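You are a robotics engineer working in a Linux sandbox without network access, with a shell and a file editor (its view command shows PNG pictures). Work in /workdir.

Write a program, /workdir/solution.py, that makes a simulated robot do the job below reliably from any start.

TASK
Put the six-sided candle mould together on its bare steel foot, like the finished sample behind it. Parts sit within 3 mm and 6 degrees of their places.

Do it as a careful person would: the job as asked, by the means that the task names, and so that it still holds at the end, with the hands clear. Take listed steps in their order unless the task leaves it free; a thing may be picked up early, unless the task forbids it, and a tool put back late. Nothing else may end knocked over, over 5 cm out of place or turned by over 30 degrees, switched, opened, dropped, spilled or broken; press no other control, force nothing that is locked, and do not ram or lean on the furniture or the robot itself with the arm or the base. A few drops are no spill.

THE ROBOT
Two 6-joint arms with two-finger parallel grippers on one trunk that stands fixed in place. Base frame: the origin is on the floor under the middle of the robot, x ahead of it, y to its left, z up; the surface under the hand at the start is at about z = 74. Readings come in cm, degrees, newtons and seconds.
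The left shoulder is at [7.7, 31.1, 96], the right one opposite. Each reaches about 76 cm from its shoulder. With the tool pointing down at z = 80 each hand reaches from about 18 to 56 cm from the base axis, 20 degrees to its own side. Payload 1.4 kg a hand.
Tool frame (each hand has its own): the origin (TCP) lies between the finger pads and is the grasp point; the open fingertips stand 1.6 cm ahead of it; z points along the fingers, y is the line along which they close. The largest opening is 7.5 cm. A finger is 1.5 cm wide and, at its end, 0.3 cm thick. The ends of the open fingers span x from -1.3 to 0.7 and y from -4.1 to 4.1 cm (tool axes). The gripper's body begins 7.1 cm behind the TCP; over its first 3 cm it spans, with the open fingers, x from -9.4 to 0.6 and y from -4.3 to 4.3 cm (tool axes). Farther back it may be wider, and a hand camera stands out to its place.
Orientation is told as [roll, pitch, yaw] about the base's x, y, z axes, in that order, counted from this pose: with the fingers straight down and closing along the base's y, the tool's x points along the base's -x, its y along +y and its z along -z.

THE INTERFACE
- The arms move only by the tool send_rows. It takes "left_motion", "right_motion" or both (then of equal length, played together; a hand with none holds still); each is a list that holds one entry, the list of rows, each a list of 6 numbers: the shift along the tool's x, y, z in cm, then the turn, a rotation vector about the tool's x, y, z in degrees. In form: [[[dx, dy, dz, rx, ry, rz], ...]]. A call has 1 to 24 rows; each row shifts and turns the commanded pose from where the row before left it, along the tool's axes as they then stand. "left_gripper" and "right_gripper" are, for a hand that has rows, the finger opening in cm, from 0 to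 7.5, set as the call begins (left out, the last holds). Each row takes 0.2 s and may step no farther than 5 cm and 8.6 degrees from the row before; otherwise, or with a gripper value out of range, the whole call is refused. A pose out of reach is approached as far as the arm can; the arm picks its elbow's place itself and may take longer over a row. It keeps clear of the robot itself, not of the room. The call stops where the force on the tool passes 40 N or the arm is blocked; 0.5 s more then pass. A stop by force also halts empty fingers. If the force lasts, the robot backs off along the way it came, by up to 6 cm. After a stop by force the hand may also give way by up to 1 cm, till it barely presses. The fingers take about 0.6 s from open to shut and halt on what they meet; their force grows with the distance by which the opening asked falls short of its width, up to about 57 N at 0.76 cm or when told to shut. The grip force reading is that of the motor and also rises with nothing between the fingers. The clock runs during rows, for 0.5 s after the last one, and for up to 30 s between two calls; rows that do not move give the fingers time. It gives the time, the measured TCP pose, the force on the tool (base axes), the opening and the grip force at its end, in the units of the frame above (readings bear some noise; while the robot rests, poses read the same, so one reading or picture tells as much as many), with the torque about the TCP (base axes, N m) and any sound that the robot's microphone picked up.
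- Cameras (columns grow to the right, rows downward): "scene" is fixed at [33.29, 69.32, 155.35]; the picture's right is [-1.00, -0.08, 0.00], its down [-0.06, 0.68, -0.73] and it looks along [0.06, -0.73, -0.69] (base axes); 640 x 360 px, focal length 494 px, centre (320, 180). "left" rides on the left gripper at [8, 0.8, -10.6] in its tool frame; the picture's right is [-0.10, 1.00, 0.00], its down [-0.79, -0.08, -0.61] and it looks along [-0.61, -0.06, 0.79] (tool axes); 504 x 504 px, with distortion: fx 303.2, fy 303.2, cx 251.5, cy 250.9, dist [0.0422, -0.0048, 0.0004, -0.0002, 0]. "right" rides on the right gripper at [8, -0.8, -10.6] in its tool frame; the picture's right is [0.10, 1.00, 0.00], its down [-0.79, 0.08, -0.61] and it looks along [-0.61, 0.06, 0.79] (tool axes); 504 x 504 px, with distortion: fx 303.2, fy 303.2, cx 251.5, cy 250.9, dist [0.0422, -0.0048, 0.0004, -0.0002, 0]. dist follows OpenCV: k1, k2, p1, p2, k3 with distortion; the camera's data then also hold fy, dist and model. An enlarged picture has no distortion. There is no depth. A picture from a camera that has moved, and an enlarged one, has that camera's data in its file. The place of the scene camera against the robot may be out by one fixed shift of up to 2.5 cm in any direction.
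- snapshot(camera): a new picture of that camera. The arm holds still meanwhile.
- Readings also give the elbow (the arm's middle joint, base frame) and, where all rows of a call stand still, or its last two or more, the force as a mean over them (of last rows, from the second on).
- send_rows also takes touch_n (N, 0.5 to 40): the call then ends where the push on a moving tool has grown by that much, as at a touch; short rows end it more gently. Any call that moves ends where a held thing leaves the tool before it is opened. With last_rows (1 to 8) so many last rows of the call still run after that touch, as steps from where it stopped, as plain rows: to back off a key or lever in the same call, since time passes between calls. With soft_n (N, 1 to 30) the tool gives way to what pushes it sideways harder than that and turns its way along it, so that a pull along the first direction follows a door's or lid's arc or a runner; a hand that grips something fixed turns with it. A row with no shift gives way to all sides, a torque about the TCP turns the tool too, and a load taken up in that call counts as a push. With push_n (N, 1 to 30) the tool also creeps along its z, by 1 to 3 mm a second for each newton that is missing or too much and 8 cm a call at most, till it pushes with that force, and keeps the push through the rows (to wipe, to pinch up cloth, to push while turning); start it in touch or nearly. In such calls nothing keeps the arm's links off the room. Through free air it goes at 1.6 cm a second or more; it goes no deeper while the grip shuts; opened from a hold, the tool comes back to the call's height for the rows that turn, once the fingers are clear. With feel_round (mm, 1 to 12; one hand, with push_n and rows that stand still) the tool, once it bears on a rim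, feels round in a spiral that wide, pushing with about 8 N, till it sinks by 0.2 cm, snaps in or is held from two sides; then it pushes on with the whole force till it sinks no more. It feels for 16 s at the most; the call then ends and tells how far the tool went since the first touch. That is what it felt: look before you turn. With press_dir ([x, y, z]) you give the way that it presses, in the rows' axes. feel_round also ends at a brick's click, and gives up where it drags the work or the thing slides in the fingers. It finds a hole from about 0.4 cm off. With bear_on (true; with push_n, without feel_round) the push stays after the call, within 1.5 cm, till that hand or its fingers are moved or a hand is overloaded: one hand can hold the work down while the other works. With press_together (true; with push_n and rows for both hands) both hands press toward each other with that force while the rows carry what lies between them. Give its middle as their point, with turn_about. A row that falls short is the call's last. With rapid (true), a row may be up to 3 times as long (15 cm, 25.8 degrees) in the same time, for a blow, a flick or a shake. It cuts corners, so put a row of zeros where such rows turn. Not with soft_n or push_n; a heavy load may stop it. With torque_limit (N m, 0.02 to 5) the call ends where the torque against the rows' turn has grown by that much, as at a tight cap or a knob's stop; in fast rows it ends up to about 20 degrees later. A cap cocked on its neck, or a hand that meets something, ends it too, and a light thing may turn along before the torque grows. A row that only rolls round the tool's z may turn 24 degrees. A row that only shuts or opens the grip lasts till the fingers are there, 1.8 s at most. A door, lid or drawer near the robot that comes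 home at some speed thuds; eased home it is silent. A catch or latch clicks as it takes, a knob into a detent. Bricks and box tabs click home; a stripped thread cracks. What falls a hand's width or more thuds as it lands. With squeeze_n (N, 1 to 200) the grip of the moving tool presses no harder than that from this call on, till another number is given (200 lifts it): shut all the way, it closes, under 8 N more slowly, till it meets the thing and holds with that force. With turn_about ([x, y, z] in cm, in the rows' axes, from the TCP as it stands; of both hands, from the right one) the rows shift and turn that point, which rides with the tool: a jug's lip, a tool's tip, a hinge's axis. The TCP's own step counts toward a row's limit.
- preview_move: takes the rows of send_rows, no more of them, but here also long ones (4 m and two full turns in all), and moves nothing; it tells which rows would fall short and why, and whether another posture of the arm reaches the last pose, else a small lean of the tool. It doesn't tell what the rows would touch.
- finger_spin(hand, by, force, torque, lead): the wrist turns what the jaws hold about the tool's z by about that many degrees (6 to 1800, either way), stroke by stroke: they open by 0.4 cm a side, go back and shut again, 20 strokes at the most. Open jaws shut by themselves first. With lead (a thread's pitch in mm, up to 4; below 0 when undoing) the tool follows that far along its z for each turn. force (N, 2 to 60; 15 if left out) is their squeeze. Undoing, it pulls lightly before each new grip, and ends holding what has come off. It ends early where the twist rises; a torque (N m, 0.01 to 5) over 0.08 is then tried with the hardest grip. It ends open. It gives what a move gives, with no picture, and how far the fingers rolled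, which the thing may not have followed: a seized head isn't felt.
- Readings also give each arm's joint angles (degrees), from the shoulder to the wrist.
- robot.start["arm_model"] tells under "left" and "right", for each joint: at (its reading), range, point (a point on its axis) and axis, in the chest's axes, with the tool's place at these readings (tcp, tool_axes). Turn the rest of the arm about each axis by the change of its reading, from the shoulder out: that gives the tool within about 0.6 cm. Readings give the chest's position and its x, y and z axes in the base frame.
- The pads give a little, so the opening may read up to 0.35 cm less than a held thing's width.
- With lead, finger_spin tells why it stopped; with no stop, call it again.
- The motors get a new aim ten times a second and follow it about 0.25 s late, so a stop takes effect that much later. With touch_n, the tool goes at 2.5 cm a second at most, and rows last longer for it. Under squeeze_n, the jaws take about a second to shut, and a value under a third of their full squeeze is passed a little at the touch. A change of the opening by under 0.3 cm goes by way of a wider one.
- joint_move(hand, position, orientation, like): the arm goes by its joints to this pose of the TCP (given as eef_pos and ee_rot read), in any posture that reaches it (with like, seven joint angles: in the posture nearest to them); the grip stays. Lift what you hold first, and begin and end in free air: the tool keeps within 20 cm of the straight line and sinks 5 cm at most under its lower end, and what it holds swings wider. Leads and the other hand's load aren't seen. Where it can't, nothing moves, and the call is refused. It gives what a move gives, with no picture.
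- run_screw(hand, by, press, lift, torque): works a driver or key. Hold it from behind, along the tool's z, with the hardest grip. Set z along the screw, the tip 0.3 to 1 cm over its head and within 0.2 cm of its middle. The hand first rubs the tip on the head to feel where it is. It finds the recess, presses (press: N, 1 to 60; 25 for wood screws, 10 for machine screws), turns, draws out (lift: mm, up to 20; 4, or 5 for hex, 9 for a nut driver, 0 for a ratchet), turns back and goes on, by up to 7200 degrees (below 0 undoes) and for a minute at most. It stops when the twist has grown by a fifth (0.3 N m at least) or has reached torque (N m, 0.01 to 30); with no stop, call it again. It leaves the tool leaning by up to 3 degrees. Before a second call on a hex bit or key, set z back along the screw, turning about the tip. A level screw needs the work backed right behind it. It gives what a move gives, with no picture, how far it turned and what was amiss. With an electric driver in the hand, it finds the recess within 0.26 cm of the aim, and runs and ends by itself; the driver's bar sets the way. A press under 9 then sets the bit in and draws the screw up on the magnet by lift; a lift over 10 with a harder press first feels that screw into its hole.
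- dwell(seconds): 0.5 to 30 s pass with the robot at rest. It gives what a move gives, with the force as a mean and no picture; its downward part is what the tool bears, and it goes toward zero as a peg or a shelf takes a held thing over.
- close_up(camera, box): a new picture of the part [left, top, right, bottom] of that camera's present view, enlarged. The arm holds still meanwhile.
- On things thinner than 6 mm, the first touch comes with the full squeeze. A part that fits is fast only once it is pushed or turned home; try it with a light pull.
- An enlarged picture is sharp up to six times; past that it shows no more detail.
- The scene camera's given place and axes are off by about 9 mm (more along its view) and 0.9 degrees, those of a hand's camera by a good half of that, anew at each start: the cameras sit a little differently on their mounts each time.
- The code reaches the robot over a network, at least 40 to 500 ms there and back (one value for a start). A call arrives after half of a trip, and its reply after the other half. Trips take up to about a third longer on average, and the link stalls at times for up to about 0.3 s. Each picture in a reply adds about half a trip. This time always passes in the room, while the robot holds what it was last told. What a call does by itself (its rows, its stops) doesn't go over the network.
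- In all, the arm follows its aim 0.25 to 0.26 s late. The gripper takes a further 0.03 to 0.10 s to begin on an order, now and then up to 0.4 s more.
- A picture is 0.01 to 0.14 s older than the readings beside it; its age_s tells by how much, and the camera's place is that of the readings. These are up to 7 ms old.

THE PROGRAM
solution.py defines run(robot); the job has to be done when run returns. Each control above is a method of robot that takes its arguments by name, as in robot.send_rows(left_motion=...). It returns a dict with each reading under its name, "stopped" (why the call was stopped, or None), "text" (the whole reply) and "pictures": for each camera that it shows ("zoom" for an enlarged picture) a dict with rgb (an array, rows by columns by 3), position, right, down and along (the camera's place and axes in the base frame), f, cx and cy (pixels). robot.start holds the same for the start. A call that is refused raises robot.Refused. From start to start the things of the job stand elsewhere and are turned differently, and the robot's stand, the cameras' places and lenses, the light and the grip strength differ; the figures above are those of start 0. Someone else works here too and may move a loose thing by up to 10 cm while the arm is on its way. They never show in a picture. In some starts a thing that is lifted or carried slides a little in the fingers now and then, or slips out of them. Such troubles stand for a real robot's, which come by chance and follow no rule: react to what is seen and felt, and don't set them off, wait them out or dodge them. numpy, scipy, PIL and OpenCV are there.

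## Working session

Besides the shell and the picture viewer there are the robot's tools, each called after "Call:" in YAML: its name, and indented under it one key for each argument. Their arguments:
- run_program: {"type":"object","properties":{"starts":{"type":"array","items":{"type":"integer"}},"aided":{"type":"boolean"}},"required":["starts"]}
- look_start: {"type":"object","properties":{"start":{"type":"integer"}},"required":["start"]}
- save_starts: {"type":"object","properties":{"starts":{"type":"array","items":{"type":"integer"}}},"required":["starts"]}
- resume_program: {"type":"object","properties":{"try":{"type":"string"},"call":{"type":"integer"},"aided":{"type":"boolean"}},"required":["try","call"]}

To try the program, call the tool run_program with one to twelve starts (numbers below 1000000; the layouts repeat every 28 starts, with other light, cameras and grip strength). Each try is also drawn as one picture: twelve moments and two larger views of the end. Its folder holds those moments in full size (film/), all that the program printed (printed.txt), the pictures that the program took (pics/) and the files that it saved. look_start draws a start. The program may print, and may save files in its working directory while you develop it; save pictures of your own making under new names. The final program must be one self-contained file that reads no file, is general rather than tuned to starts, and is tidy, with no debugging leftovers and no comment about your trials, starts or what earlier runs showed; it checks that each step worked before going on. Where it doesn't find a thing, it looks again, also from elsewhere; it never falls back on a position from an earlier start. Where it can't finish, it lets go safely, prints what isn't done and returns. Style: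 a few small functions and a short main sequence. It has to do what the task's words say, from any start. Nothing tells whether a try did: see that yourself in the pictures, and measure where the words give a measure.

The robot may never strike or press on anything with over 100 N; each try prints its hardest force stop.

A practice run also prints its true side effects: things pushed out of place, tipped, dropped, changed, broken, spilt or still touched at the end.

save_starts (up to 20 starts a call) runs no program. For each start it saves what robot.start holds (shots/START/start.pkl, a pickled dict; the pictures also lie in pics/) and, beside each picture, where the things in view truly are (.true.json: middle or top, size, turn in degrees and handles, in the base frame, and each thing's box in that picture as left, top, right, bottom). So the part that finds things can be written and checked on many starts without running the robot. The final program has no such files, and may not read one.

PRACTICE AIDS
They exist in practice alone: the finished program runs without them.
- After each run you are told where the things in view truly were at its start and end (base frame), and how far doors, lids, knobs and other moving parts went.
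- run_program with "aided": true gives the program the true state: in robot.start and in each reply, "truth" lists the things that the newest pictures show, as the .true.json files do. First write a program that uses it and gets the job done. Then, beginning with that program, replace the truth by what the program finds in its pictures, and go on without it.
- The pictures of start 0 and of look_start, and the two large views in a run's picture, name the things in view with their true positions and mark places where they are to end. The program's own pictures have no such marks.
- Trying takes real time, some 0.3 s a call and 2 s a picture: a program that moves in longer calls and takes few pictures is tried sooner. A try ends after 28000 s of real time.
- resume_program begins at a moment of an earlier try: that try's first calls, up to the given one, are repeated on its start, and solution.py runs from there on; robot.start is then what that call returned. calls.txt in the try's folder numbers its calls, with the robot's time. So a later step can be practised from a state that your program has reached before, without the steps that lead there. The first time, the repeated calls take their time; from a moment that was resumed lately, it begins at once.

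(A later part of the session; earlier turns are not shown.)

```bash
cd /workdir; cat src/70_plan.py; cat src/20_shapes.py
```

```text
# ---------------------------------------------------------------- choosing grasps

Grasp = collections.namedtuple('Grasp', 'pose opening width cost')    # pose: the tool in the part's frame
Move = collections.namedtuple('Move', 'cost arm part index target final')    # final: target is a seat on the foot

ENTRY = {HALF: RIM - FLOOR, COLLAR: HALF_TALL - LEDGE, PIN: FLOOR + HALF_TALL - PIN_SEAT,
         CAP: PIN_SEAT + PIN_LONG - SEATS[CAP]}    # how far above its seat a part is free of the mould
SPOTS = [(-12, 0), (-9, 10), (-9, -10), (0, 14), (0, -14), (-6, 20), (-6, -20)]    # from the foot, to set parts down


def dip(pitch, depth, centred=None):
    """The tool pose in which the fingers reach down to a depth below the origin, evenly to both sides of it."""
    outline = np.concatenate([np.linspace(a, b, 30) for a, b in itertools.pairwise(FINGER_PLATE)])
    x, _, z = apply(tool_pose(0, pitch, (0, 0, 0)), outline).T
    x = x[z <= z.min() + (centred or depth)]
    return tool_pose(0, pitch, (-(x.min() + x.max()) / 2, 0, -z.min() - depth))


@functools.cache
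def grasps(shape):
    """Halves are taken by the top of a wall, collar and cap across their flats, the pin by its top.

    A half or pin that lies is taken near its top end with the hand leaning back, so that it can be stood up.
    """
    def ring(frames, pitches, depths, opening, width):
        return [Grasp(frame @ dip(pitch, *depths), opening, width, ((pitch - 16) / 20) ** 2)
                for frame in frames for pitch in pitches]

    def sideways(direction, height):
        return spin('z', direction) @ shift(z=height) @ spin('y', -90)

    low, high, back = (-6, 1, 8, 15, 22, 29, 36), (1, 8, 15, 22, 29, 36, 43, 50), (-32, -27, 0)
    if shape is HALF:
        walls = [spin('z', wall) @ shift(0, 2.15, HALF_TALL) @ spin('z', way) for wall in (-60, 0, 60) for way in (0, 180)]
        return (ring(walls, high, (1.4,), 2.4, 0.3) + ring([sideways(90, 7.0)], back, (1.1,), OPEN, 5.3)
                + ring([sideways(-90, 7.0)], back, (-0.05, 0.5), OPEN, 5.2))
    if shape is PIN:
        return (ring([spin('z', yaw) @ shift(z=PIN_LONG) for yaw in range(0, 360, 20)], high, (2.2, 0.7), 3.0, 0.4)
                + ring([sideways(yaw, 11.7) for yaw in range(0, 360, 20)], back[:2], (0.2,), 3.0, 0.4))
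    top, width = (1.4, 5.7) if shape is COLLAR else (1.3, 5.6)
    return ring([spin('z', yaw) @ shift(z=top) for yaw in range(0, 360, 60)], low, (top - 0.15,), OPEN, width)


def strain(bench, arm, grasp, way, trees, ground):
    """How badly a grasp suits an arm along some poses of the part: infinite if out of reach or in collision."""
    spare = min(arm.spare(T @ grasp.pose) for T in way)
    if spare < 5:
        return np.inf
    points = apply(way[0] @ grasp.pose, hand_cloud(grasp.opening))
    to_all, to_loose, to_arm = (tree.query(points, distance_upper_bound=limit)[0].min()
                                for tree, limit in zip(trees, (1, 3, 20)))
    if to_all < 0.3 or to_loose < 0.5 or to_arm < 9 or points[:, 2].min() < ground - 0.2:
        return np.inf
    shortfalls = np.array([(14 - spare) / 6, 2 - to_loose, (15 - to_arm) / 3, 2 - bench.border(points)])
    return (shortfalls.clip(0) ** 2).sum() + (arm.solve(way[0] @ grasp.pose)[5] / 70) ** 2


def costs(bench, part, ways):
    """For each arm and grasp that suits a part along one of some ways: the least strain, and which way that is."""
    trees, table = [bench.obstacles(part), bench.obstacles(part, *bench.seated())], {}
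    ground = min(TABLE, apply(ways[0][0], part.shape.corners)[:, 2].min())
    for arm in bench.arms:
        other = cKDTree([bench.other(arm).perch()[:3, 3]])
        for index, grasp in enumerate(grasps(part.shape)):
            options = [strain(bench, arm, grasp, way, [*trees, other], ground) for way in ways]
            if min(options) < np.inf:
                table[arm, index] = (min(options) + grasp.cost / 2 + bench.tried[part, arm, index],
                                     int(np.argmin(options)))
    return table


def cheapest(moves):
    return min(filter(None, moves), key=lambda move: move.cost, default=None)


def link(part, here, there, targets, final):
    """The best move with a grasp that suits at both ends, or None."""
    return cheapest(Move(here[key][0] + there[key][0], key[0], part, key[1], targets[there[key][1]], final)
                    for key in here if key in there)


def headroom(bench, part):
    """How far a part has to go straight up to be free."""
    if bench.over(part, bench.foot):
        free = bench.foot.T[2, 3] + SEATS[part.shape] + ENTRY[part.shape] + 2
    else:
        free = TABLE + (5 if part is bench.pin else 3)
    return max(free - part.corners[:, 2].min(), 0)


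def pick_costs(bench, part):
    return costs(bench, part, [[part.T, raised(part.T, headroom(bench, part) + 1)]])


def seats(shape, yaw=0):
    """The poses on the foot in which a part sits as on the sample."""
    return [shift(z=SEATS[shape]) @ spin('z', yaw + turned) for turned in range(0, 360, shape.symmetry)]


def approach(bench, shape, seat, height):
    """A pose some way above the entry to a seat; a half also keeps away from the half that is already there."""
    beside = shape is HALF and any(half.seat is not None for half in bench.halves)
    return raised(seat, ENTRY[shape] + height) @ shift(y=beside * max(0.12, 1.4 * height - 0.9))


def seat_costs(bench, part, places):
    return costs(bench, part, [[bench.foot.T @ seat, bench.foot.T @ approach(bench, part.shape, seat, 2.3)]
                               for seat in places])


def free_spots(bench, part, R):
    """Poses on free table near the foot for a part that is turned by R, or by R and then about the vertical."""
    tree = bench.obstacles(part)
    poses = [shift(*(bench.foot.T[:2, 3] + spot)) @ part.shape.resting(rot('z', yaw) @ R)
             for spot in SPOTS for yaw in range(0, 360, 30)]
    return [T for T in poses if tree.query(apply(T, part.shape.cloud))[0].min() > 3]


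def detour(bench, part, places):
    """A move to a spot from which a part can go to its seat; failing that, one that turns it on the table."""
    here, there, moves = pick_costs(bench, part), seat_costs(bench, part, places), []
    for T in free_spots(bench, part, np.eye(3)):
        stop = costs(bench, part, [[T, raised(T, 4)]])
        first, second = link(part, here, stop, [T], False), link(part, stop, there, places, True)
        if first:
            moves.append(first._replace(cost=first.cost + (second.cost + 3 if second else 20)))
    if not moves:
        for T in free_spots(bench, part, part.T[:3, :3]):
            first = link(part, here, costs(bench, part, [[T, raised(T, 4)]]), [T], False)
            if first:
                moves.append(first._replace(cost=first.cost + 10 * (3 - T[0, 2])))
    return cheapest(moves)


def next_move(bench):
    """Halves, collar, pin, cap: the move for the first of them that is not yet in place."""
    loose = [half for half in bench.halves if half.seat is None]
    if loose:
        taken = [half.seat for half in bench.halves if half.seat is not None]
        free = [seats(HALF, yaw) for yaw in (0, 180) if all(apart(seat, seats(HALF, yaw)[0])[1] > 90 for seat in taken)]
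        plans = [list(zip(order, free)) for order in itertools.permutations(loose)]
        plans = [plan for plan in plans if bench.over(plan[0][0], bench.foot)] or plans
    else:
        plans = [[(part, seats(part.shape))] for part in bench.parts if part.seat is None][:1]
    moves = [[link(part, pick_costs(bench, part), seat_costs(bench, part, places), places, True) for part, places in plan]
             for plan in plans]
    best = int(np.argmin([sum(move.cost if move else 20 for move in each) for each in moves]))
    part, places = plans[best][0]
    move = moves[best][0]
    if part is not bench.pin and (not move or move.cost > 7):
        move = cheapest([move, detour(bench, part, places)])
    if not move:
        lose(bench, part)
        raise Trouble(f'no grasp fits the {part.name}')
    bench.tried[part, move.arm, move.index] += 1
    return move


# ---------------------------------------------------------------- shapes of the parts

def sweep(grid, ring):
    """Faces and edges of a closed profile (first axis) swept through stations (second axis)."""
    above = np.roll(grid, -1, 0)
    faces = np.stack([grid[:, :-1], grid[:, 1:], above[:, 1:], above[:, :-1]], 2)
    normals = unit(np.cross(faces[:, :, 2] - faces[:, :, 0], faces[:, :, 3] - faces[:, :, 1]))
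    along = np.stack([grid[:, :-1], grid[:, 1:], np.roll(normals, 1, 0), normals], 2)
    if ring:
        across = np.stack([grid[:, :-1], above[:, :-1], np.roll(normals, 1, 1), normals], 2)
    else:
        ends = [unit(np.cross(grid[:, j], above[:, j]).sum(0)) for j in (0, -1)]
        sides = np.concatenate([normals[:, :1] * 0 + ends[0], normals, normals[:, :1] * 0 - ends[1]], 1)
        across = np.stack([grid, above, sides[:, :-1], sides[:, 1:]], 2)
    return faces.reshape(-1, 4, 3), np.r_[along.reshape(-1, 4, 3), across.reshape(-1, 4, 3)]


def lathe(profile, sides, used=None):
    """A solid of revolution; a profile point is (distance of the flats from the axis, height)."""
    angle = np.arange((used or sides) + 1) * 2 * np.pi / sides
    corner = 1 / np.cos(np.pi / sides) if sides == 6 else 1.0
    grid = [np.c_[r * corner * np.cos(angle), r * corner * np.sin(angle), z + 0 * angle] for r, z in profile]
    return sweep(np.array(grid), used is None)


def spoke(direction):
    grid = [[(r, y, z) for r in (0.85, 1.8)] for y, z in ((-0.2, 0.9), (-0.2, 1.3), (0.2, 1.3), (0.2, 0.9))]
    return sweep(apply(spin('z', direction), grid), False)


def box(xs, ys, zs):
    section = [(0, 0), (0, 1), (1, 1), (1, 0)]
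    return sweep(np.array([[(x, ys[i], zs[j]) for x in xs] for i, j in section], float), False)


def cloud(faces, spacing):
    """Points that cover faces."""
    points = []
    for a, b, c, d in faces:
        u, v = (np.linspace(0, 1, 2 + int(np.linalg.norm(side, axis=1).max() / spacing))[:, None]
                for side in ([b - a, c - d], [d - a, c - b]))
        points.append(((a + (b - a) * u) * (1 - v[:, None]) + (d + (c - d) * u) * v[:, None]).reshape(-1, 3))
    points = np.concatenate(points)
    return points[np.unique((points / spacing * 1.5).round(), axis=0, return_index=True)[1]]


class Shape:
    """A thing's faces and its edges, cut into short pieces, with the kind of colour that it has."""

    def __init__(self, paint, *solids, symmetry=360, clear=False):
        self.paint, self.symmetry, self.clear = paint, symmetry, clear
        self.faces = np.concatenate([solid[0] for solid in solids])
        pieces = []
        for a, b, n1, n2 in np.concatenate([solid[1] for solid in solids]):
            count = max(1, round(np.linalg.norm(b - a) / 0.6))
            pieces += [(a + (b - a) * i / count, a + (b - a) * (i + 1) / count, n1, n2) for i in range(count)]
        self.pieces = np.array(pieces)
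        self.corners = np.unique(self.pieces[:, :2].reshape(-1, 3).round(3), axis=0)
        self.middle = (self.corners.min(0) + self.corners.max(0)) / 2

    def cloud(self):
        return cloud(self.faces, 0.7)

    def at(self, T):
        """The shape at a pose, as a solid for another shape."""
        return apply(T, self.faces), self.pieces @ T[:3, :3].T + np.outer((1, 1, 0, 0), T[:3, 3])

    def about(self, T, change):
        """A pose after a change in the shape's own axes, about its middle."""
        return T @ shift(*self.middle) @ change @ shift(*-self.middle)

    def alike(self, T, like):
        """Of the poses in which the shape looks the same, the one nearest to another pose."""
        return min((T @ spin('z', yaw) for yaw in range(0, 360, self.symmetry)), key=lambda U: apart(U, like)[1])

    def resting(self, R):
        """The pose, turned by R, in which the shape rests on the table with its middle over x = y = 0."""
        return pose(R, (*-(R @ self.middle)[:2], TABLE - (self.corners @ R[2]).min()))

    def edges(self, eye):
        """The pieces that face an eye, and their weights: outlines count more than creases."""
        a, b, n1, n2 = self.pieces.transpose(1, 0, 2)
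        front1, front2 = ((eye - a) * n1).sum(1) > 0, ((eye - a) * n2).sum(1) > 0
        crease = np.clip(1.1 - 1.15 * (n1 * n2).sum(1), 0, 0.6) * ((n1 * n2).sum(1) < 0.9)
        weight = np.where(front1 != front2, 1.0, crease * front1) * np.linalg.norm(b - a, axis=1)
        return self.pieces[weight > 0, :2], weight[weight > 0]

    def patches(self, eye):
        """Points spread over the faces that look toward an eye."""
        f = self.faces
        area = (np.cross(f[:, 2] - f[:, 0], f[:, 3] - f[:, 1]) * unit(eye - f[:, 0])).sum(1).clip(0)
        rng = np.random.default_rng(0)
        f = f[rng.choice(len(f), 40, p=area / area.sum())]
        u, v = rng.uniform(0.2, 0.8, (2, 40, 1))
        return (f[:, 0] * (1 - u) + f[:, 1] * u) * (1 - v) + (f[:, 3] * (1 - u) + f[:, 2] * u) * v


FLOOR, RIM, BOSS, PIN_SEAT = 1.8, 2.9, 2.3, 0.4    # heights on the foot
HALF_TALL, LEDGE, CAP_SKIRT = 8.5, 4.0, 0.9
PIN_LONG, PIN_IN_BLOCK, BLOCK_TALL = 12.5, 0.5, 2.6

FOOT = Shape('pale', lathe([(0, 0.15), (5.5, 0.15), (5.5, 1.7), (5.4, FLOOR), (0, FLOOR)], 48),
             lathe([(3.0, FLOOR), (3.0, RIM), (2.56, RIM), (2.36, 2.6), (2.36, FLOOR)], 6),
             lathe([(0.71, FLOOR), (0.71, BOSS), (0.43, BOSS), (0.22, 2.09), (0.22, FLOOR)], 16), symmetry=60)
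HALF = Shape('pale', lathe([(2.0, 0), (2.25, 0), (2.3, 0.15), (2.3, 3.7), (2.61, LEDGE), (2.3, LEDGE),
                            (2.3, 8.35), (2.23, HALF_TALL), (2.0, HALF_TALL)], 6, 3), clear=True)
COLLAR = Shape('red', lathe([(2.5, 0), (2.85, 0), (2.85, 1.4), (2.49, 1.4), (2.345, 1.15), (2.345, 0.25)], 6),
               symmetry=60)
CAP = Shape('black', lathe([(2.5, 0), (2.8, 0), (2.8, 1.2), (2.7, 1.3), (1.8, 1.3), (1.8, CAP_SKIRT),
                            (2.35, CAP_SKIRT), (2.35, 0.25)], 6),
            lathe([(0.62, 0.3), (0.865, 0.3), (0.865, 1.6), (0.265, 1.6), (0.265, 1.0)], 16),
            *[spoke(direction) for direction in (30, 150, 270)], symmetry=120)
PIN = Shape('yellow', lathe([(0, 0), (0.14, 0.06), (0.2, 0.2), (0.2, 12.3), (0.14, 12.44), (0, PIN_LONG)], 16),
            symmetry=20)
BLOCK = Shape('yellow', lathe([(0, 0), (2.0, 0), (2.0, BLOCK_TALL), (0.34, BLOCK_TALL), (0.24, 2.45),
                               (0, 2.45)], 24), symmetry=15)

SEATS = {HALF: FLOOR, COLLAR: FLOOR + LEDGE, PIN: PIN_SEAT, CAP: FLOOR + HALF_TALL - CAP_SKIRT}
PLINTH = 2.4
SAMPLE = Shape('pale', box((-6.5, 6.5), (-6, 6), (0, PLINTH)), FOOT.at(shift(z=PLINTH)),
               HALF.at(shift(z=PLINTH + FLOOR) @ spin('z', 180)),
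               *[shape.at(shift(z=PLINTH + height)) for shape, height in SEATS.items()])

FACING = spin('z', -90)    # the mould's frame when its front is toward the robot
NEAR_TWINS = {HALF: [spin('z', 60), spin('z', -60), shift(z=HALF_TALL) @ spin('y', 180)],
              CAP: [spin('z', 60)]}    # turns after which a part looks almost the same


def stances(shape, fallen=False):
    """The poses in which a thing may be met on the table."""
    if shape is SAMPLE:
        turns = [rot('z', yaw) @ FACING[:3, :3] for yaw in (-10, 0, 10)]
    elif shape is PIN:
        turns = [rot('z', yaw) @ rot('x', 90) for yaw in range(0, 180, 4)]
    else:
        leans = (0, 90, -94) if shape is HALF and fallen else (0,)
        turns = [rot('z', yaw) @ rot('x', lean) for lean in leans for yaw in range(0, shape.symmetry, 12)]
    return [shape.resting(R) for R in turns]


OPEN = 7.5
FINGER_PLATE = [(0.65, 0, -3.0), (0.65, 0, 1.6), (-0.5, 0, 1.6), (-1.29, 0, 0.83), (-2.18, 0, -0.31)]
FINGER_INNER = [(0.5, 0, 1.6), (-0.5, 0, 1.6), (-0.8, 0, 1.36), (-1.29, 0, 0.83), (-2.18, 0, -0.31)]
FINGER_OUTER = [(0.65, 0.14, 1.26), (0.65, 0.244, 0.88), (0.65, 0.446, -0.25), (0.65, 0.62, -1.22),
                (0.65, 0.717, -1.54), (0.65, 1.367, -3.09)]


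def finger_outline():
    """The open fingers' edges as the hand's own camera sees them, in the tool frame."""
    edges = [(a, b, (1, 0, 0), (-1, 0, 0)) for side in (1, -1) for line in (FINGER_INNER, FINGER_OUTER)
             for a, b in itertools.pairwise((np.array(line) + (0, OPEN / 2, 0)) * (1, side, 1))]
    return Shape('black', (np.zeros((0, 4, 3)), np.array(edges)), clear=True)


def finger_faces(opening):
    """Faces a little larger than the fingers, in the tool frame."""
    levels = ((1.7, -0.7, 0.75, 0.3), (-1.4, -3.2, 0.75, 0.8), (-4.3, -5.7, 0.75, 2.0), (-5.3, -9.5, 0.75, 2.4),
              (-7.1, -9.5, 0.75, 2.4))
    corners = [[(x0, -0.06, z), (x1, -0.06, z), (x1, y, z), (x0, y, z)] for z, x0, x1, y in levels]
    finger = sweep(np.array(corners).transpose(1, 0, 2), False)[0] + (0, opening / 2, 0)
    return np.r_[finger, finger * (1, -1, 1)]


BODY = np.r_[box((-9.6, 0.9), (-4.6, 4.6), (-10, -6.6))[0], box((-9.6, 0.9), (-5.5, 5.5), (-24, -10))[0]]
CAMERA = box((0.9, 10.2), (-2.6, 2.6), (-13.6, -9.6))[0]


@functools.cache
def hand_cloud(opening):
    """Points on the fingers, the gripper's body, the wrist and the camera, in the tool frame."""
    return np.r_[cloud(finger_faces(opening), 0.8), cloud(np.r_[BODY, CAMERA], 1.5)]
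```

```bash
cd /workdir; cat src/10_geom.py src/50_arm.py src/60_bench.py
```

```text
import collections
import functools
import itertools

import cv2
import numpy as np
from scipy.optimize import least_squares
from scipy.spatial import cKDTree
from scipy.spatial.transform import Rotation

# ---------------------------------------------------------------- geometry (cm, degrees)

TABLE = 74.0
WORK_MIDDLE = np.array([46.0, 0.0, TABLE])
DOWN = np.diag([-1.0, 1.0, -1.0])


def turn(vector):
    return Rotation.from_rotvec(vector, degrees=True).as_matrix()


def rot(axis, degrees):
    c, s = np.cos(np.radians(degrees)), np.sin(np.radians(degrees))
    return np.array({'x': [[1, 0, 0], [0, c, -s], [0, s, c]],
                     'y': [[c, 0, s], [0, 1, 0], [-s, 0, c]],
                     'z': [[c, -s, 0], [s, c, 0], [0, 0, 1]]}[axis], float)


def pose(R=np.eye(3), p=(0, 0, 0)):
    T = np.eye(4)
    T[:3, :3], T[:3, 3] = R, p
    return T


def shift(x=0.0, y=0.0, z=0.0):
    return pose(p=(x, y, z))


def spin(axis, degrees):
    return pose(rot(axis, degrees))


def raised(T, height):
    return shift(z=height) @ T


def inv(T):
    return pose(T[:3, :3].T, -T[:3, :3].T @ T[:3, 3])


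def apply(T, points):
    return np.asarray(points) @ T[:3, :3].T + T[:3, 3]


def twist(T):
    """A pose as shift and rotation vector."""
    return np.r_[T[:3, 3], Rotation.from_matrix(T[:3, :3]).as_rotvec(degrees=True)]


def untwist(v):
    return pose(turn(v[3:]), v[:3])


def square(R):
    U, _, V = np.linalg.svd(R)
    return U @ V


def unit(v):
    return v / (np.linalg.norm(v, axis=-1, keepdims=True) + 1e-12)


def heading(v):
    return np.degrees(np.arctan2(v[1], v[0]))


def tilt(T):
    return np.degrees(np.arccos(np.clip(T[2, 2], -1, 1)))


def between(A, B, share):
    turned = Rotation.from_matrix(A[:3, :3].T @ B[:3, :3]).as_rotvec(degrees=True)
    return pose(A[:3, :3] @ turn(turned * share), A[:3, 3] + (B[:3, 3] - A[:3, 3]) * share)


def apart(A, B):
    """Distance and angle between two poses."""
    change = twist(inv(A) @ B)
    return np.linalg.norm(change[:3]), np.linalg.norm(change[3:])


# ---------------------------------------------------------------- arms

FRICTION = np.array([0.35, 0.8, 0.65, 0.5, 0.4, 0.4])    # how far each joint trails its aim
TREMOR = np.array([1.0, 1.5, -1.5, 1.3, 1.3, 1.3])     # a shake of the aims that just frees the joints
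SHUT = 0.1    # under this opening nothing is between the fingers


class Trouble(Exception):
    """A step has not worked."""


def camera_pose(picture):
    return pose(square(np.c_[picture['right'], picture['down'], picture['along']]), picture['position'])


class Arm:
    """One arm with its gripper and camera. Poses are true ones: the joints' offsets are allowed for."""

    def __init__(self, robot, side):
        self.robot, self.side = robot, side
        self.note(robot.start)
        self.aim, self.offset = self.joints, np.zeros(6)
        self.first = robot.start['pictures'][side]
        self.told_mount = self.mount = inv(self.tool) @ camera_pose(self.first)
        self.load, self.grip = None, None    # the part in the hand and its pose in the tool frame

    def note(self, reply):
        R = Rotation.from_euler('xyz', reply[self.side + '_ee_rot'], degrees=True).as_matrix() @ DOWN
        self.joints = inverse(self.side, pose(R, reply[self.side + '_eef_pos']))
        self.opening = reply[self.side + '_opening']

    @property
    def tool(self):
        return forward(self.side, self.joints + self.offset)

    def solve(self, T):
        return inverse(self.side, T) - self.offset

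    def spare(self, T):
        return margin(self.side, self.solve(T))

    def send(self, aims, step=4.0, **options):
        """Runs through joint aims, with rows put in where two are more than a step apart."""
        way, within = [self.aim], np.clip(aims, LOWEST, HIGHEST)
        if np.abs(within - aims).max() > 7:
            raise Trouble(f'the {self.side} arm does not reach')
        for aim in within:
            length, angle = apart(forward(self.side, way[-1]), forward(self.side, aim))
            count = int(max(length, angle / 1.8, np.abs(aim - way[-1]).max() / 1.2) / step) + 1
            way += list(np.linspace(way[-1], aim, count + 1)[1:])
        for first in range(0, len(way) - 1, 24):
            batch = way[first:first + 25]
            poses = [forward(self.side, q) for q in batch]
            rows = [twist(inv(A) @ B).tolist() for A, B in itertools.pairwise(poses)]
            reply = self.robot.send_rows(**{self.side + '_motion': [rows]}, **options)
            self.note(reply)
            distance, angle = apart(forward(self.side, self.joints), poses[-1])
            if reply['stopped'] or 'out of reach' in reply['text'] or distance > 3.5 or angle > 8:
                self.aim = self.joints
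                raise Trouble(f"the {self.side} arm stopped: {reply['stopped'] or 'it fell short'}")
            self.aim = batch[-1]
            if self.load and self.opening < SHUT:
                raise Trouble(f'the {self.load.name} has slipped out')

    def fingers(self, opening, squeeze=200):
        self.send([self.aim] * 7, **{self.side + '_gripper': opening}, squeeze_n=squeeze)

    def swing(self, goal, step=3.0):
        self.send([self.solve(goal)], step)

    def line(self, goal, step=1.0):
        """Goes straight to a pose, the aims leading by what friction takes."""
        start = self.tool
        length, angle = apart(start, goal)
        count = int(max(length, angle / 2) / step) + 2
        path = np.array([self.solve(between(start, goal, share)) for share in np.linspace(0, 1, count + 1)])
        lead = FRICTION * np.tanh(np.gradient(path, axis=0) * count / max(length, 0.3) / 0.15)
        self.send([*(path + lead), path[-1] + lead[-1]])

    def rise(self, height):
        """Goes straight up, or as far up as it reaches."""
        while height > 0 and self.spare(raised(self.tool, height)) < 1:
            height -= 0.5
        if height > 0:
            self.line(raised(self.tool, height), 0.5)

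    def settle(self, goal, strength=0.9):
        """Shakes the friction out of the joints, so that they come to rest close to a pose near by."""
        q = self.solve(goal)
        self.send([q + strength * TREMOR * (-1) ** i * max(0.0, 1 - i / 16) for i in range(19)])
        miss = self.joints - self.aim
        self.aim = self.aim + miss - np.clip(miss, -0.3, 0.3) * 0.6

    def frame(self, T):
        """A view that only serves to tell what the camera would have in its picture at a tool pose."""
        return View(self.first, T @ self.mount, apply(T, finger_faces(self.opening)))

    def picture(self, points=None):
        """A picture of the hand's camera; with points, enlarged to hold them."""
        if points is None:
            picture = self.robot.snapshot(camera=self.side)['pictures'][self.side]
        else:
            size = len(self.first['rgb'])
            px = self.frame(self.tool).pixels(points).clip(0, size)
            half = np.clip(np.ptp(px, axis=0).max() / 2 + 14, size / 12, size / 2 - 1)
            middle = np.clip((px.min(0) + px.max(0)) / 2, half, size - 1 - half)
            corners = [int(value) for value in (*(middle - half), *(middle + half))]
            picture = self.robot.close_up(camera=self.side, box=corners)['pictures']['zoom']
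        self.joints = inverse(self.side, camera_pose(picture) @ inv(self.told_mount))
        return picture

    def find_mount(self):
        """Finds how the camera truly sits, from the open fingers in its pictures."""
        views = [View(picture, self.told_mount) for picture in (self.first, self.picture())]
        T, match = fit(finger_outline(), np.eye(4), views, 0.7, 0.5)
        self.mount = inv(T) @ self.told_mount
        return match > 0.6

    def peer(self, eye, target):
        """The tool pose that has the camera at an eye point and a target in the picture, clear of the fingers."""
        sight = np.subtract(target, eye)
        T = tool_pose(heading(sight), np.degrees(np.arccos(-unit(sight)[2])) - 16, eye)
        return T @ shift(*-self.mount[:3, 3])

    def perch(self):
        """The pose in which the arm is out of the way while its camera watches the work."""
        return self.peer((20, np.sign(SHOULDER[self.side][1]) * 39, TABLE + 32), WORK_MIDDLE + (0, 0, 7))


# ---------------------------------------------------------------- what is on the table, and ways round it

WORK_WIDE, WORK_DEEP = 37, 24    # from the foot: beyond these stand other people's things and the wall
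TALLEST = 19


class Thing:
    def __init__(self, name, shape):
        self.name, self.shape = name, shape
        self.T = None       # its pose, None while it is not known
        self.seat = None    # its pose on the foot, once it sits there
        self.last = None    # where it was before it was lost

    @property
    def middle(self):
        return apply(self.T, self.shape.middle)

    @property
    def corners(self):
        return apply(self.T, self.shape.corners)

    def lose(self):
        if self.T is not None:
            self.last, self.T, self.seat = self.middle, None, None


class Bench:
    """The arms and the things, as far as they are known."""

    def __init__(self, robot):
        self.arms = [Arm(robot, 'left'), Arm(robot, 'right')]
        self.foot, self.sample = Thing('foot', FOOT), Thing('sample', SAMPLE)
        self.block, self.pin = Thing('pin block', BLOCK), Thing('wick pin', PIN)
        self.collar, self.cap = Thing('collar', COLLAR), Thing('cap', CAP)
        self.halves = [Thing('first half', HALF), Thing('second half', HALF)]
        self.parts = [*self.halves, self.collar, self.pin, self.cap]
        self.things = [self.foot, self.sample, self.collar, self.block, self.pin, self.cap, *self.halves]
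        self.calibrated = False
        self.tried = collections.Counter()    # how often each arm has used each grasp on each part

    def other(self, arm):
        return self.arms[arm is self.arms[0]]

    def by_nearness(self, point):
        return sorted(self.arms, key=lambda arm: np.linalg.norm(SHOULDER[arm.side] - point))

    def seated(self):
        return [part for part in self.parts if part.seat is not None]

    def missing(self):
        return [thing for thing in self.things if thing.T is None]

    def known(self, *left_out):
        """The things whose pose is known, with those on the foot and in the hands brought up to date."""
        for part in self.seated():
            part.T = self.foot.T @ part.seat
        for arm in self.arms:
            if arm.load:
                arm.load.T = arm.tool @ arm.grip
        return [thing for thing in self.things if thing.T is not None and thing not in left_out]

    def over(self, thing, base):
        """Whether a thing is on or in another."""
        return base.T is not None and np.linalg.norm((thing.middle - base.middle)[:2]) < base.shape.corners[:, 0].max()

    def obstacles(self, *left_out):
        clouds = [apply(thing.T, thing.shape.cloud) for thing in self.known(*left_out)]
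        return cKDTree(np.concatenate([np.zeros((1, 3)), *clouds]))

    def blockers(self, *wanted):
        """The faces that may hide some things; the pin shows through the clear halves."""
        things = self.known(*wanted, *self.halves * (self.pin in wanted))
        hands = [apply(arm.tool, np.r_[finger_faces(arm.opening), BODY]) for arm in self.arms]
        return np.concatenate(hands + [apply(thing.T, thing.shape.faces) for thing in things])

    def view(self, arm, points=None, *wanted):
        picture = arm.picture(points)
        return View(picture, arm.tool @ arm.mount, self.blockers(*wanted))

    def border(self, points):
        """How far points keep from whatever stands outside the working area."""
        x, y, z = (points - (WORK_MIDDLE if self.foot.T is None else self.foot.T[:3, 3])).T
        return np.minimum(np.maximum(WORK_WIDE - np.abs(y), z - TALLEST), WORK_DEEP - x).min()

    def clearance(self, arm):
        """A function that tells how much room a hand and its load have at a pose; 2 is enough to travel."""
        points = hand_cloud(round(arm.opening))
        if arm.load:
            points = np.r_[points, apply(arm.grip, arm.load.shape.cloud)]
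        tree, floor = self.obstacles(arm.load), TABLE + (15 if self.missing() else -0.5)

        def room(T):
            moved = apply(T, points)
            nearest = tree.query(moved, distance_upper_bound=3)[0].min()
            return min(nearest, moved[:, 2].min() - floor, self.border(moved), arm.spare(T) + 2, 3)
        return room

    def route(self, arm, goal):
        """The lowest clear way to a pose: up, across and down. None if there is none."""
        room = self.clearance(arm)

        def exits(T):
            inward, least = unit((SHOULDER[arm.side] - T[:3, 3]) * (1, 1, 0)), min(room(T) - 0.3, 1.5)
            found = [(0, T)]
            for lift in (2, 4, 6, 8, 11, 14, 18, 22):
                options = [shift(*inward * back) @ raised(T, lift) for back in (0, 2, 4, 7, 10, 14)]
                clear = (U for U in options if arm.spare(U) > 2.5
                         and all(room(between(T, U, share)) > least for share in np.linspace(0.1, 1, 10)))
                found += [(lift, U) for U in itertools.islice(clear, 1)]
            return [(lift, U) for lift, U in found if room(U) > 2]

        if arm.spare(goal) > 1.5:
            ways = itertools.product(exits(arm.tool), exits(goal))
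            for (_, first), (_, last) in sorted(ways, key=lambda way: way[0][0] + way[1][0]):
                across = np.linspace(inverse(arm.side, first), inverse(arm.side, last), 30)
                if all(room(forward(arm.side, q)) > 2 for q in across):
                    return first, last
        return None

    def travel(self, arm, goal):
        way = self.route(arm, goal)
        if way is None:
            raise Trouble(f'the {arm.side} arm has no clear way')
        if apart(arm.tool, way[0])[0] > 0.3:
            arm.line(way[0])
        arm.swing(way[1], 2.0 if arm.load else 3.0)
        if apart(way[1], goal)[0] > 0.3:
            arm.line(goal)

    def park(self, arm):
        if apart(arm.tool, arm.perch())[0] > 2:
            self.travel(arm, arm.perch())

    def visit(self, arm, target, distance, swerve=0):
        """Brings an arm's camera to look at a point from high above the things. False if it cannot."""
        for slope, off in itertools.product((35, 45, 25, 55), (0, -20, 20)):
            sight = rot('z', heading(target - SHOULDER[arm.side]) + swerve + off) @ rot('y', -slope) @ (0, 0, -1)
            goal = arm.peer(target - distance * sight, target)
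            goal = raised(goal, max(0, TABLE + 21 - goal[2, 3]))
            if arm.spare(goal) > 6 and goal[0, 3] > 20 and self.route(arm, goal):
                self.park(self.other(arm))
                self.travel(arm, goal)
                return True
        return False
```

```bash
cd /workdir; cat src/65_find.py src/40_kin.py src/30_vision.py
```

```text
# ---------------------------------------------------------------- finding things

FOOT_VIEWS = [(46, 0, 0), (34, 30, 0), (34, -25, 0), (46, 0, 14), (46, 0, -14), (40, 50, 0)]
VIEWPOINTS = [(0, -14), (-3, 12), (-10, -12), (-12, 10), (10, -5), (8, 18), (3, -26), (10, 5), (-5, 24)]


def confirm(bench, arm, thing, rough, poses, slack=0.5, lean=1.5):
    """A thing's pose and match, from an enlarged picture of where it seems to be."""
    shape, middle = thing.shape, apply(rough, thing.shape.middle)
    corners = apply(rough, shape.corners)
    view = bench.view(arm, corners + unit(corners - middle), thing)
    ray = unit(middle - view.eye)
    guesses = [shift(*ray * depth) @ T for _, T in search(shape, view, poses, middle, 2.5, 0.25, 3)
               for depth in ((0,) if slack < 1 else (-2.5, 0, 2.5))]
    T, match = max([fit(shape, T, [view], slack, lean, 5) for T in guesses] + [(rough, 0)], key=lambda r: r[1])
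    for twin in NEAR_TWINS.get(shape, ()):
        T, match = max((T, match), fit(shape, T @ twin, [view], 0.3, lean), key=lambda r: r[1])
    return T, match * (painted(shape, T, view) > 0.45) * (visible_edges(shape, T, view)[2] > 0.25)


def seek(bench, arm, thing, wide, centre, reach, slack=0.5, lean=1.5):
    """Searches a wide view for a thing on the table and checks the likely places. True if it was found."""
    shape, poses = thing.shape, stances(thing.shape, thing.last is not None)
    wide.blockers, tree, tried = bench.blockers(thing), bench.obstacles(thing), []
    for score, T in search(shape, wide, poses, centre, reach, 0.5, 12):
        middle = apply(T, shape.middle)
        free = (tree.query(apply(T, shape.cloud))[0] < 0.4).mean() < 0.1
        fresh = len(tried) < 3 and all(np.linalg.norm(middle - place) > 2 for place in tried)
        if score > 0.17 and free and fresh and (thing is bench.foot or middle[0] < bench.foot.T[0, 3] + WORK_DEEP):
            tried.append(middle)
            T, match = confirm(bench, arm, thing, T, poses, slack, lean)
            if match > GOOD_MATCH and abs(apply(T, shape.corners)[:, 2].min() - TABLE) < 2.5 * slack:
                thing.T = T
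                return True
    return False


def adjust(arms, sightings):
    """Sets the joint offsets that make all sightings of the foot agree, and gives the foot's pose."""
    def foot(x):
        return pose(rot('z', x[14]) @ FACING[:3, :3], (x[12], x[13], TABLE))

    def misses(x):
        seen = [forward(arm.side, joints + x[:12].reshape(2, 6)[arms.index(arm)]) @ T for arm, joints, T in sightings]
        return np.r_[np.concatenate([twist(inv(foot(x)) @ T) / (0.25, 0.25, 0.2, 0.4, 0.4, 0.3) for T in seen]),
                     x[:12] / np.tile((0.6, 0.7, 0.7, 2.0, 1.3, 2.2), 2)]

    x = least_squares(misses, np.r_[np.zeros(12), WORK_MIDDLE[:2], 0], loss='soft_l1', f_scale=2).x
    arms[0].offset, arms[1].offset = x[:6], x[6:12]
    return foot(x)


def calibrate(bench):
    """Finds the foot, and from three views of it by each arm the offsets of their joints."""
    foot, sightings = bench.foot, []
    for arm in bench.arms:
        bench.park(arm)
    for arm in bench.arms:
        count = 0
        for distance, swerve, aside in FOOT_VIEWS:
            target, reach = (WORK_MIDDLE + (0, aside, 0), 24) if foot.T is None else (foot.T[:3, 3], 8)
            if count < 3 and bench.visit(arm, target, distance, swerve) and (count or arm.find_mount()):
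                if seek(bench, arm, foot, bench.view(arm), target, reach, 1.5, 3):
                    sightings.append((arm, arm.joints, inv(arm.tool) @ FOOT.alike(foot.T, FACING)))
                    foot.T = adjust(bench.arms, sightings)
                    count += 1
        if not count:
            raise Trouble(f'the {arm.side} camera has not found the foot')
    bench.calibrated = True


def find_pin(bench, arm):
    """Looks whether the pin stands in its block or, once lost, in the mould. True if it does."""
    groups = []
    if bench.block.T is not None:
        groups.append([raised(bench.block.T, PIN_IN_BLOCK)])
    if bench.pin.last is not None:
        leaning = [spin('z', yaw) @ shift(x=-foot, z=FLOOR) @ spin('y', np.degrees(np.arctan2(foot + 1.9, HALF_TALL)))
                   for yaw in range(0, 360, 30) for foot in (0, 1.9)]
        groups.append([bench.foot.T @ T for T in [shift(z=PIN_SEAT), *leaning]])
    for guesses in groups:
        view = bench.view(arm, np.concatenate([apply(T, PIN.corners) for T in guesses]), bench.pin)
        fits = [fit(PIN, T, [view], 0.3, 2.5) for T in guesses]
        T, match = max(fits, key=lambda result: result[1] * painted(PIN, result[0], view))
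        if match > GOOD_MATCH and painted(PIN, T, view) > 0.25:
            bench.pin.T = T
            return True
    return False


def find(bench, arm, thing, wide):
    centre = bench.foot.T[:3, 3]
    if thing is bench.sample:
        seek(bench, arm, thing, wide, centre + (20, 0, 0), 12)
    elif thing is not bench.pin or (not find_pin(bench, arm) and thing.last is not None):
        seek(bench, arm, thing, wide, centre, 40)


def survey(bench):
    """Looks for the things whose place is not known: where they last were, then all over the table."""
    targets = [np.r_[thing.last[:2], TABLE] for thing in bench.missing() if thing.last is not None][:1]
    targets += [bench.foot.T[:3, 3] + (x, y, 0) for x, y in VIEWPOINTS]
    for swerve, target in itertools.product((0, 35), targets):
        if not bench.missing():
            return
        arm = next((arm for arm in bench.by_nearness(target) if bench.visit(arm, target, 44, swerve)), None)
        if arm:
            wide = bench.view(arm)
            for thing in bench.missing():
                find(bench, arm, thing, wide)
    if bench.missing():
        raise Trouble('not found: ' + ', '.join(thing.name for thing in bench.missing()))


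def still_there(bench, arm, thing):
    """A thing's pose if a close look finds it about where it was, else None."""
    poses = [spin('z', yaw) @ shift(*-thing.middle[:2]) @ thing.T for yaw in (-6, 0, 6)]
    T, match = confirm(bench, arm, thing, thing.T, poses)
    T = thing.shape.alike(T, thing.T)
    return T if match > FAIR_MATCH and apart(T, thing.T)[1] < 20 else None


def recheck(bench):
    """Forgets the tall things that are plainly no longer where they were."""
    for thing in (bench.block, *bench.halves):
        if thing.T is not None and not bench.over(thing, bench.foot) and all(arm.load is not thing for arm in bench.arms):
            points = apply(thing.T, thing.shape.cloud[::8])
            seeing = [arm for arm in bench.arms if arm.frame(arm.tool).shows(points, bench.blockers(thing)).mean() > 0.8]
            if seeing and all(still_there(bench, arm, thing) is None for arm in seeing):
                lose(bench, thing)


def lose(bench, thing):
    """Forgets a thing's pose; the pin and the block that it stands in are lost together."""
    together = (bench.pin, bench.block)
    if thing in together and bench.pin.T is not None and bench.over(bench.pin, bench.block):
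        for each in together:
            if all(arm.load is not each for arm in bench.arms):
                each.lose()
    thing.lose()


# ---------------------------------------------------------------- kinematics (joint angles in degrees)

SHOULDER = {'left': np.array([6.0, 30.0, 96.0]), 'right': np.array([6.0, -30.0, 96.0])}
UPPER_ARM, FOREARM, WRIST_DROP = 26.4, np.array([24.5, 0, 6.0]), 7.4
WRIST = np.array([-4.4, 0.0, -16.63])
LOWEST = np.array([-140.0, -88, 20, -88, -88, -118])
HIGHEST = np.array([140.0, 118, 175, 88, 88, 118])
DECK_FRONT, DECK_TOP = 17.0, 84.6    # the plate on which the arms stand
ARM_RADIUS = 6.3


def tool_pose(yaw, pitch, place):
    """Fingers down, leaning forward by pitch, the whole turned by yaw."""
    return pose(rot('z', yaw) @ rot('y', -pitch) @ DOWN, place)


def forward(side, q):
    R = rot('z', q[0])
    p = SHOULDER[side] + R @ [2.0, 0, 0]
    for angle, link in ((q[1], (0, 0, UPPER_ARM)), (q[2] - 90, FOREARM), (q[3] - 90, (0, 0, -WRIST_DROP))):
        R = R @ rot('y', angle)
        p = p + R @ link
    R = R @ rot('x', -q[4]) @ rot('z', -q[5]) @ DOWN
    return pose(R, p - R @ WRIST)


def inverse(side, T):
    """The joint angles for a tool pose; the elbow comes out straight where the pose is too far."""
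    w = apply(T, WRIST) - SHOULDER[side]
    M = rot('z', -heading(w)) @ T[:3, :3] @ DOWN
    pitch, fore = np.arctan2(M[0, 2], M[2, 2]), np.linalg.norm(FOREARM)
    r, h = np.hypot(w[0], w[1]) - 2.0 + WRIST_DROP * np.sin(pitch), w[2] + WRIST_DROP * np.cos(pitch)
    bend = np.arccos(np.clip((r * r + h * h - UPPER_ARM ** 2 - fore ** 2) / (2 * UPPER_ARM * fore), -1, 1))
    q2 = np.arctan2(r, h) - np.arctan2(fore * np.sin(bend), UPPER_ARM + fore * np.cos(bend))
    q3 = bend + np.arctan2(FOREARM[2], FOREARM[0])
    q5, q6 = np.arcsin(np.clip(M[1, 2], -1, 1)), -np.arctan2(M[1, 0], M[1, 1])
    return np.r_[heading(w), np.degrees([q2, q3, pitch - q2 - q3 + np.pi, q5, q6])]


def margin(side, q):
    """The room that a posture has, in degrees: to the joints' limits, the full stretch and the robot's own body."""
    hand = apply(forward(side, q), hand_cloud(OPEN))
    to_deck = np.maximum(hand[:, 0] - DECK_FRONT, hand[:, 2] - DECK_TOP).min()
    x, y, z = ((hand - SHOULDER[side]) @ rot('z', q[0]) @ rot('y', q[1])).T
    to_arm = np.sqrt(x ** 2 + y ** 2 + (z - z.clip(-1, 12)) ** 2).min() - ARM_RADIUS
    return min((q - LOWEST).min(), (HIGHEST - q).min(), (q[2] - 14) ** 2 / 130, 6 * min(to_deck, to_arm))


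# ---------------------------------------------------------------- vision

FAIR_MATCH, GOOD_MATCH, SURE_MATCH = 0.35, 0.5, 0.68    # shares of a shape's edges that a picture bears out


def ramp(x, low, high):
    return np.clip((x - low) / (high - low), 0, 1)


class View:
    """A picture without distortion, its camera's pose, and faces that are known to block the sight."""

    def __init__(self, picture, camera, blockers=np.zeros((0, 4, 3))):
        self.camera, self.blockers, self.f = camera, blockers, picture['f']
        self.centre = np.array([picture['cx'], picture['cy']]) - 0.5
        self.rgb = np.ascontiguousarray(picture['rgb'])
        if 'dist' in picture:
            K = np.array([[self.f, 0, self.centre[0]], [0, self.f, self.centre[1]], [0, 0, 1]])
            self.rgb = cv2.undistort(self.rgb, K, np.array(picture['dist']))
        self.image = cv2.GaussianBlur(self.rgb.astype(np.float32), (0, 0), 0.8)
        self.size = np.array(self.rgb.shape[1::-1])

    @property
    def eye(self):
        return self.camera[:3, 3]

    def moved(self, change):
        """The same picture after a correction of its camera's pose."""
        self.camera, self.blockers = change @ self.camera, apply(change, self.blockers)
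        return self

    def pixels(self, points):
        p = (points - self.eye) @ self.camera[:3, :3]
        return self.centre + self.f * p[..., :2] / np.maximum(p[..., 2:], 0.1)

    def shows(self, points, blockers=None):
        """Which points lie in the picture with nothing in front of them."""
        px = self.pixels(points)
        faces = self.blockers if blockers is None else np.r_[self.blockers, blockers]
        corners, rays = np.r_[faces[:, :3], faces[:, [0, 2, 3]]] - self.eye, points - self.eye
        normal = np.cross(corners[:, 1] - corners[:, 0], corners[:, 2] - corners[:, 0])
        depth = (normal * corners[:, 0]).sum(1)
        hit = np.abs(rays @ normal.T) * (1 - 0.03 / np.linalg.norm(rays, axis=1))[:, None] > np.abs(depth)
        for i in range(3):
            hit &= (rays @ np.cross(corners[:, i], corners[:, (i + 1) % 3]).T) * depth > 0
        return (px > 2).all(1) & (px < self.size - 3).all(1) & ~hit.any(1)

    def paint(self, kind):
        """How much each pixel has a kind of colour."""
        r, g, b = np.log(self.image + 4).transpose(2, 0, 1)
        red = ramp(r - g, 0.25, 0.5) * ramp(g - b, 0.45, 0.25)
        yellow = ramp(g - b, 0.15, 0.3) * ramp(r - b, 0.25, 0.45)
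        black = ramp(g - np.percentile(g, 80), -0.3, -0.55) * (1 - red) * (1 - yellow)
        pale = ramp(r - b - min(np.percentile(r - b, 15), -0.1), 0.06, 0.16) * (1 - red) * (1 - black)
        return {'red': red, 'yellow': yellow, 'black': black, 'pale': pale}[kind]

    def unexplained(self):
        """The pixels that no blocker covers."""
        free = np.ones(self.rgb.shape[:2], np.uint8)
        ahead = ((self.blockers - self.eye) @ self.camera[:3, 2]).min(1, initial=9) > 1
        for corners in self.pixels(self.blockers[ahead]).round().astype(np.int32):
            cv2.fillConvexPoly(free, corners, 0)
        return free

    def steps(self, pieces, reach):
        """Colour steps across edge pieces: the pieces' normals, the steps' places and their strengths."""
        a, b = self.pixels(pieces[:, 0]), self.pixels(pieces[:, 1])
        middle, normal = (a + b) / 2, unit((b - a) @ [[0, 1], [-1, 0]])
        across = np.arange(-reach - 2, reach + 3)
        grid = (middle[:, None, None] + (b - a)[:, None, None] * np.linspace(-0.4, 0.4, 7)[:, None, None]
                + normal[:, None, None] * across[:, None]).astype(np.float32).reshape(-1, len(across), 2)
        profile = cv2.remap(self.image, grid, None, cv2.INTER_LINEAR, borderMode=cv2.BORDER_REPLICATE)
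        profile = profile.reshape(len(a), 7, -1, 3).mean(1)
        slope = np.linalg.norm(profile[:, 2:] - profile[:, :-2], axis=2) / 2
        before, peak, after = slope[:, :-2], slope[:, 1:-1], slope[:, 2:]
        strength = np.where((peak > before) & (peak >= after), peak ** 2 / (peak ** 2 + 2.0 ** 2), 0)
        place = across[2:-2] + np.clip((before - after) / np.minimum(2 * (before + after) - 4 * peak, -1e-6), -.5, .5)
        best = np.argsort(-strength, axis=1)[:, :8]
        place = (normal * middle).sum(1)[:, None] + np.take_along_axis(place, best, 1)
        return normal, place, np.take_along_axis(strength, best, 1)


def visible_edges(shape, T, view):
    pieces, weight = shape.edges(apply(inv(T), view.eye))
    seen = view.shows(apply(T, pieces.mean(1)), None if shape.clear else apply(T, shape.faces))
    return pieces[seen], weight[seen], weight[seen].sum() / weight.sum()


def edge_terms(T, middle, evidence, blur):
    """Normal equations that draw a pose toward the colour steps found in one view, and its match there."""
    view, points, weight, (normal, place, strength) = evidence
    p = apply(inv(view.camera) @ T, points)
    miss = place - (normal * (view.centre + view.f * p[:, :2] / p[:, 2:])).sum(1)[:, None]
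    match = strength * np.exp(-0.5 * (miss / blur) ** 2)
    best = (np.arange(len(points)), match.argmax(1))
    miss, match = miss[best], match[best] * weight
    slope = np.c_[normal, -(normal * p[:, :2]).sum(1) / p[:, 2]] * view.f / p[:, 2:] @ view.camera[:3, :3].T @ T[:3, :3]
    J = np.c_[slope, np.radians(np.cross(points - middle, slope))]
    return (J.T * match) @ J / blur ** 2, (J.T * match) @ miss / blur ** 2, match.sum()


def slide(shape, start, evidence, guess, spread, blur):
    """Lets a pose slide into the nearest colour steps. Gives its merit, its match and the pose."""
    T, centre = start, shift(*shape.middle)
    for blur in np.geomspace(blur, 1.0, 7):
        terms = [edge_terms(T, shape.middle, e, blur) for e in evidence]
        drift = twist(inv(guess @ centre) @ T @ centre)
        H = sum(term[0] for term in terms) + np.diag(1 / spread ** 2)
        T = shape.about(T, untwist(np.linalg.solve(H, sum(term[1] for term in terms) - drift / spread ** 2)))
    match = sum(edge_terms(T, shape.middle, e, 1.0)[2] for e in evidence) / sum(e[2].sum() for e in evidence)
    return match - 0.002 * ((drift / spread) ** 2).sum(), match, T


def fit(shape, guess, views, slack, lean, swing=None):
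    """The pose near a guess at which a shape's edges match the views best, and the match from 0 to 1.

    The guess may be off by about slack (cm), lean (degrees of tilt) and swing (degrees about its axis).
    """
    rng = np.random.default_rng(0)
    spread = np.r_[np.ones(3) * slack, lean, lean, 0.1 if shape in (PIN, BLOCK) else swing or lean]
    hop = np.minimum(spread, (0.35, 0.35, 0.35, 1.5, 1.5, 2.0))
    T, match = guess, 0.0
    for scatter, count in ((spread, 32), (hop, 24), (hop, 12), (0 * hop, 1)):
        evidence, wide = [], 1.5
        for view in views:
            pieces, weight, _ = visible_edges(shape, T, view)
            if len(pieces) > 5:
                zoom = view.f / np.linalg.norm(apply(T, shape.middle) - view.eye)
                wide = max(wide, zoom * (scatter[0] + 0.05 * scatter[3]) / 2)
                evidence.append((view, pieces.mean(1), weight, view.steps(apply(T, pieces), int(4 * wide))))
        if not evidence:
            return guess, 0.0
        starts = [T] + [shape.about(T, untwist(rng.normal(size=6) * scatter * 0.7)) for _ in range(count - 1)]
        blurs = itertools.cycle((1.5, wide, max(1.5, wide / 2), max(1.5, wide / 3)))
        _, match, T = max((slide(shape, start, evidence, guess, spread, blur) for start, blur in zip(starts, blurs)),
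                          key=lambda result: result[0])
    return T, match


def track(shape, guess, views, lean, slacks=(0.4, 1.0, 2.0)):
    """Like fit, but with more and more slack as long as the match is not convincing."""
    T, match = guess, 0.0
    for slack in slacks:
        if match < SURE_MATCH:
            U, wider = fit(shape, guess, views, slack, lean * slack / slacks[0])
            if wider > match + 0.04:
                T, match = U, wider
    return T, match


def painted(shape, T, view):
    """The share of a shape's visible surface that has its colour."""
    points = apply(T, shape.patches(apply(inv(T), view.eye)))
    x, y = view.pixels(points[view.shows(points)]).round().astype(int).T
    return view.paint(shape.paint)[y, x].mean() if len(x) > 4 else 0.0


def edge_maps(view, step):
    """For eight directions, how clearly an edge runs that way within about step pixels of each pixel."""
    image = cv2.GaussianBlur(view.image, (0, 0), max(0.3, step / 6))
    dx, dy = cv2.Sobel(image, -1, 1, 0, scale=1 / 8), cv2.Sobel(image, -1, 0, 1, scale=1 / 8)
    xx, yy, xy = (dx * dx).sum(2), (dy * dy).sum(2), (dx * dy).sum(2)
    strength, angle = (xx + yy) / (xx + yy + (4.0 / max(1, step / 4)) ** 2), np.arctan2(2 * xy, xx - yy) / 2
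    maps = np.array([cv2.GaussianBlur(strength * np.cos(angle - k * np.pi / 8) ** 8, (0, 0), step / 2.5)
                     for k in range(8)])
    return np.sqrt(maps) - 0.7 * np.sqrt(maps.mean(0))


def search(shape, view, stances, centre, reach, step=0.4, keep=4):
    """The likeliest places of a shape on the table; stances are its possible poses at x = y = 0."""
    grid = np.mgrid[-reach:reach + 0.01:step, -reach:reach + 0.01:step].reshape(2, -1).T + centre[:2]
    zoom = view.f / np.linalg.norm(np.r_[centre[:2], TABLE] - view.eye)
    paint = view.paint(shape.paint) * view.unexplained()
    if shape is PIN:
        paint = cv2.dilate(paint, np.ones((int(step * zoom) | 1,) * 2))
    maps, found = edge_maps(view, step * zoom), []
    tiles = np.unique((grid - centre[:2] + 4) // 8, axis=0, return_inverse=True)[1].ravel()
    for tile, stance in itertools.product(range(tiles.max() + 1), stances):
        spots = np.pad(grid[tiles == tile], ((0, 0), (0, 1)))
        T = shift(*spots.mean(0)) @ stance
        eye = apply(inv(T), view.eye)

        def cells(points):
            px = view.pixels(apply(stance, points) + spots[:, None]).round().astype(int)
            return px[..., 1].clip(0, view.size[1] - 1), px[..., 0].clip(0, view.size[0] - 1)

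        colour = paint[cells(shape.patches(eye)[:16])].mean(1)
        spots, colour = spots[colour > 0.35], colour[colour > 0.35]
        if len(spots):
            pieces, weight = shape.edges(eye)
            pieces = pieces[np.searchsorted(weight.cumsum(), np.linspace(0.003, 0.997, 120) * weight.sum())]
            dx, dy = np.diff(view.pixels(apply(T, pieces)), axis=1)[:, 0].T
            way = np.round(np.arctan2(dx, -dy) / np.pi * 8).astype(int) % 8
            score = maps[(way, *cells(pieces.mean(1)))].mean(1) * (0.4 + 0.6 * colour)
            found.append((score.max(), shift(*spots[score.argmax()]) @ stance))
    best = []
    for score, T in sorted(found, key=lambda item: -item[0]):
        gaps = [np.abs(twist(inv(U @ shift(*shape.middle)) @ T @ shift(*shape.middle))) for _, U in best]
        if len(best) < keep and all(gap[:3].max() > 1.5 or gap[3:].max() > 25 for gap in gaps):
            best.append((score, T))
    return best
```

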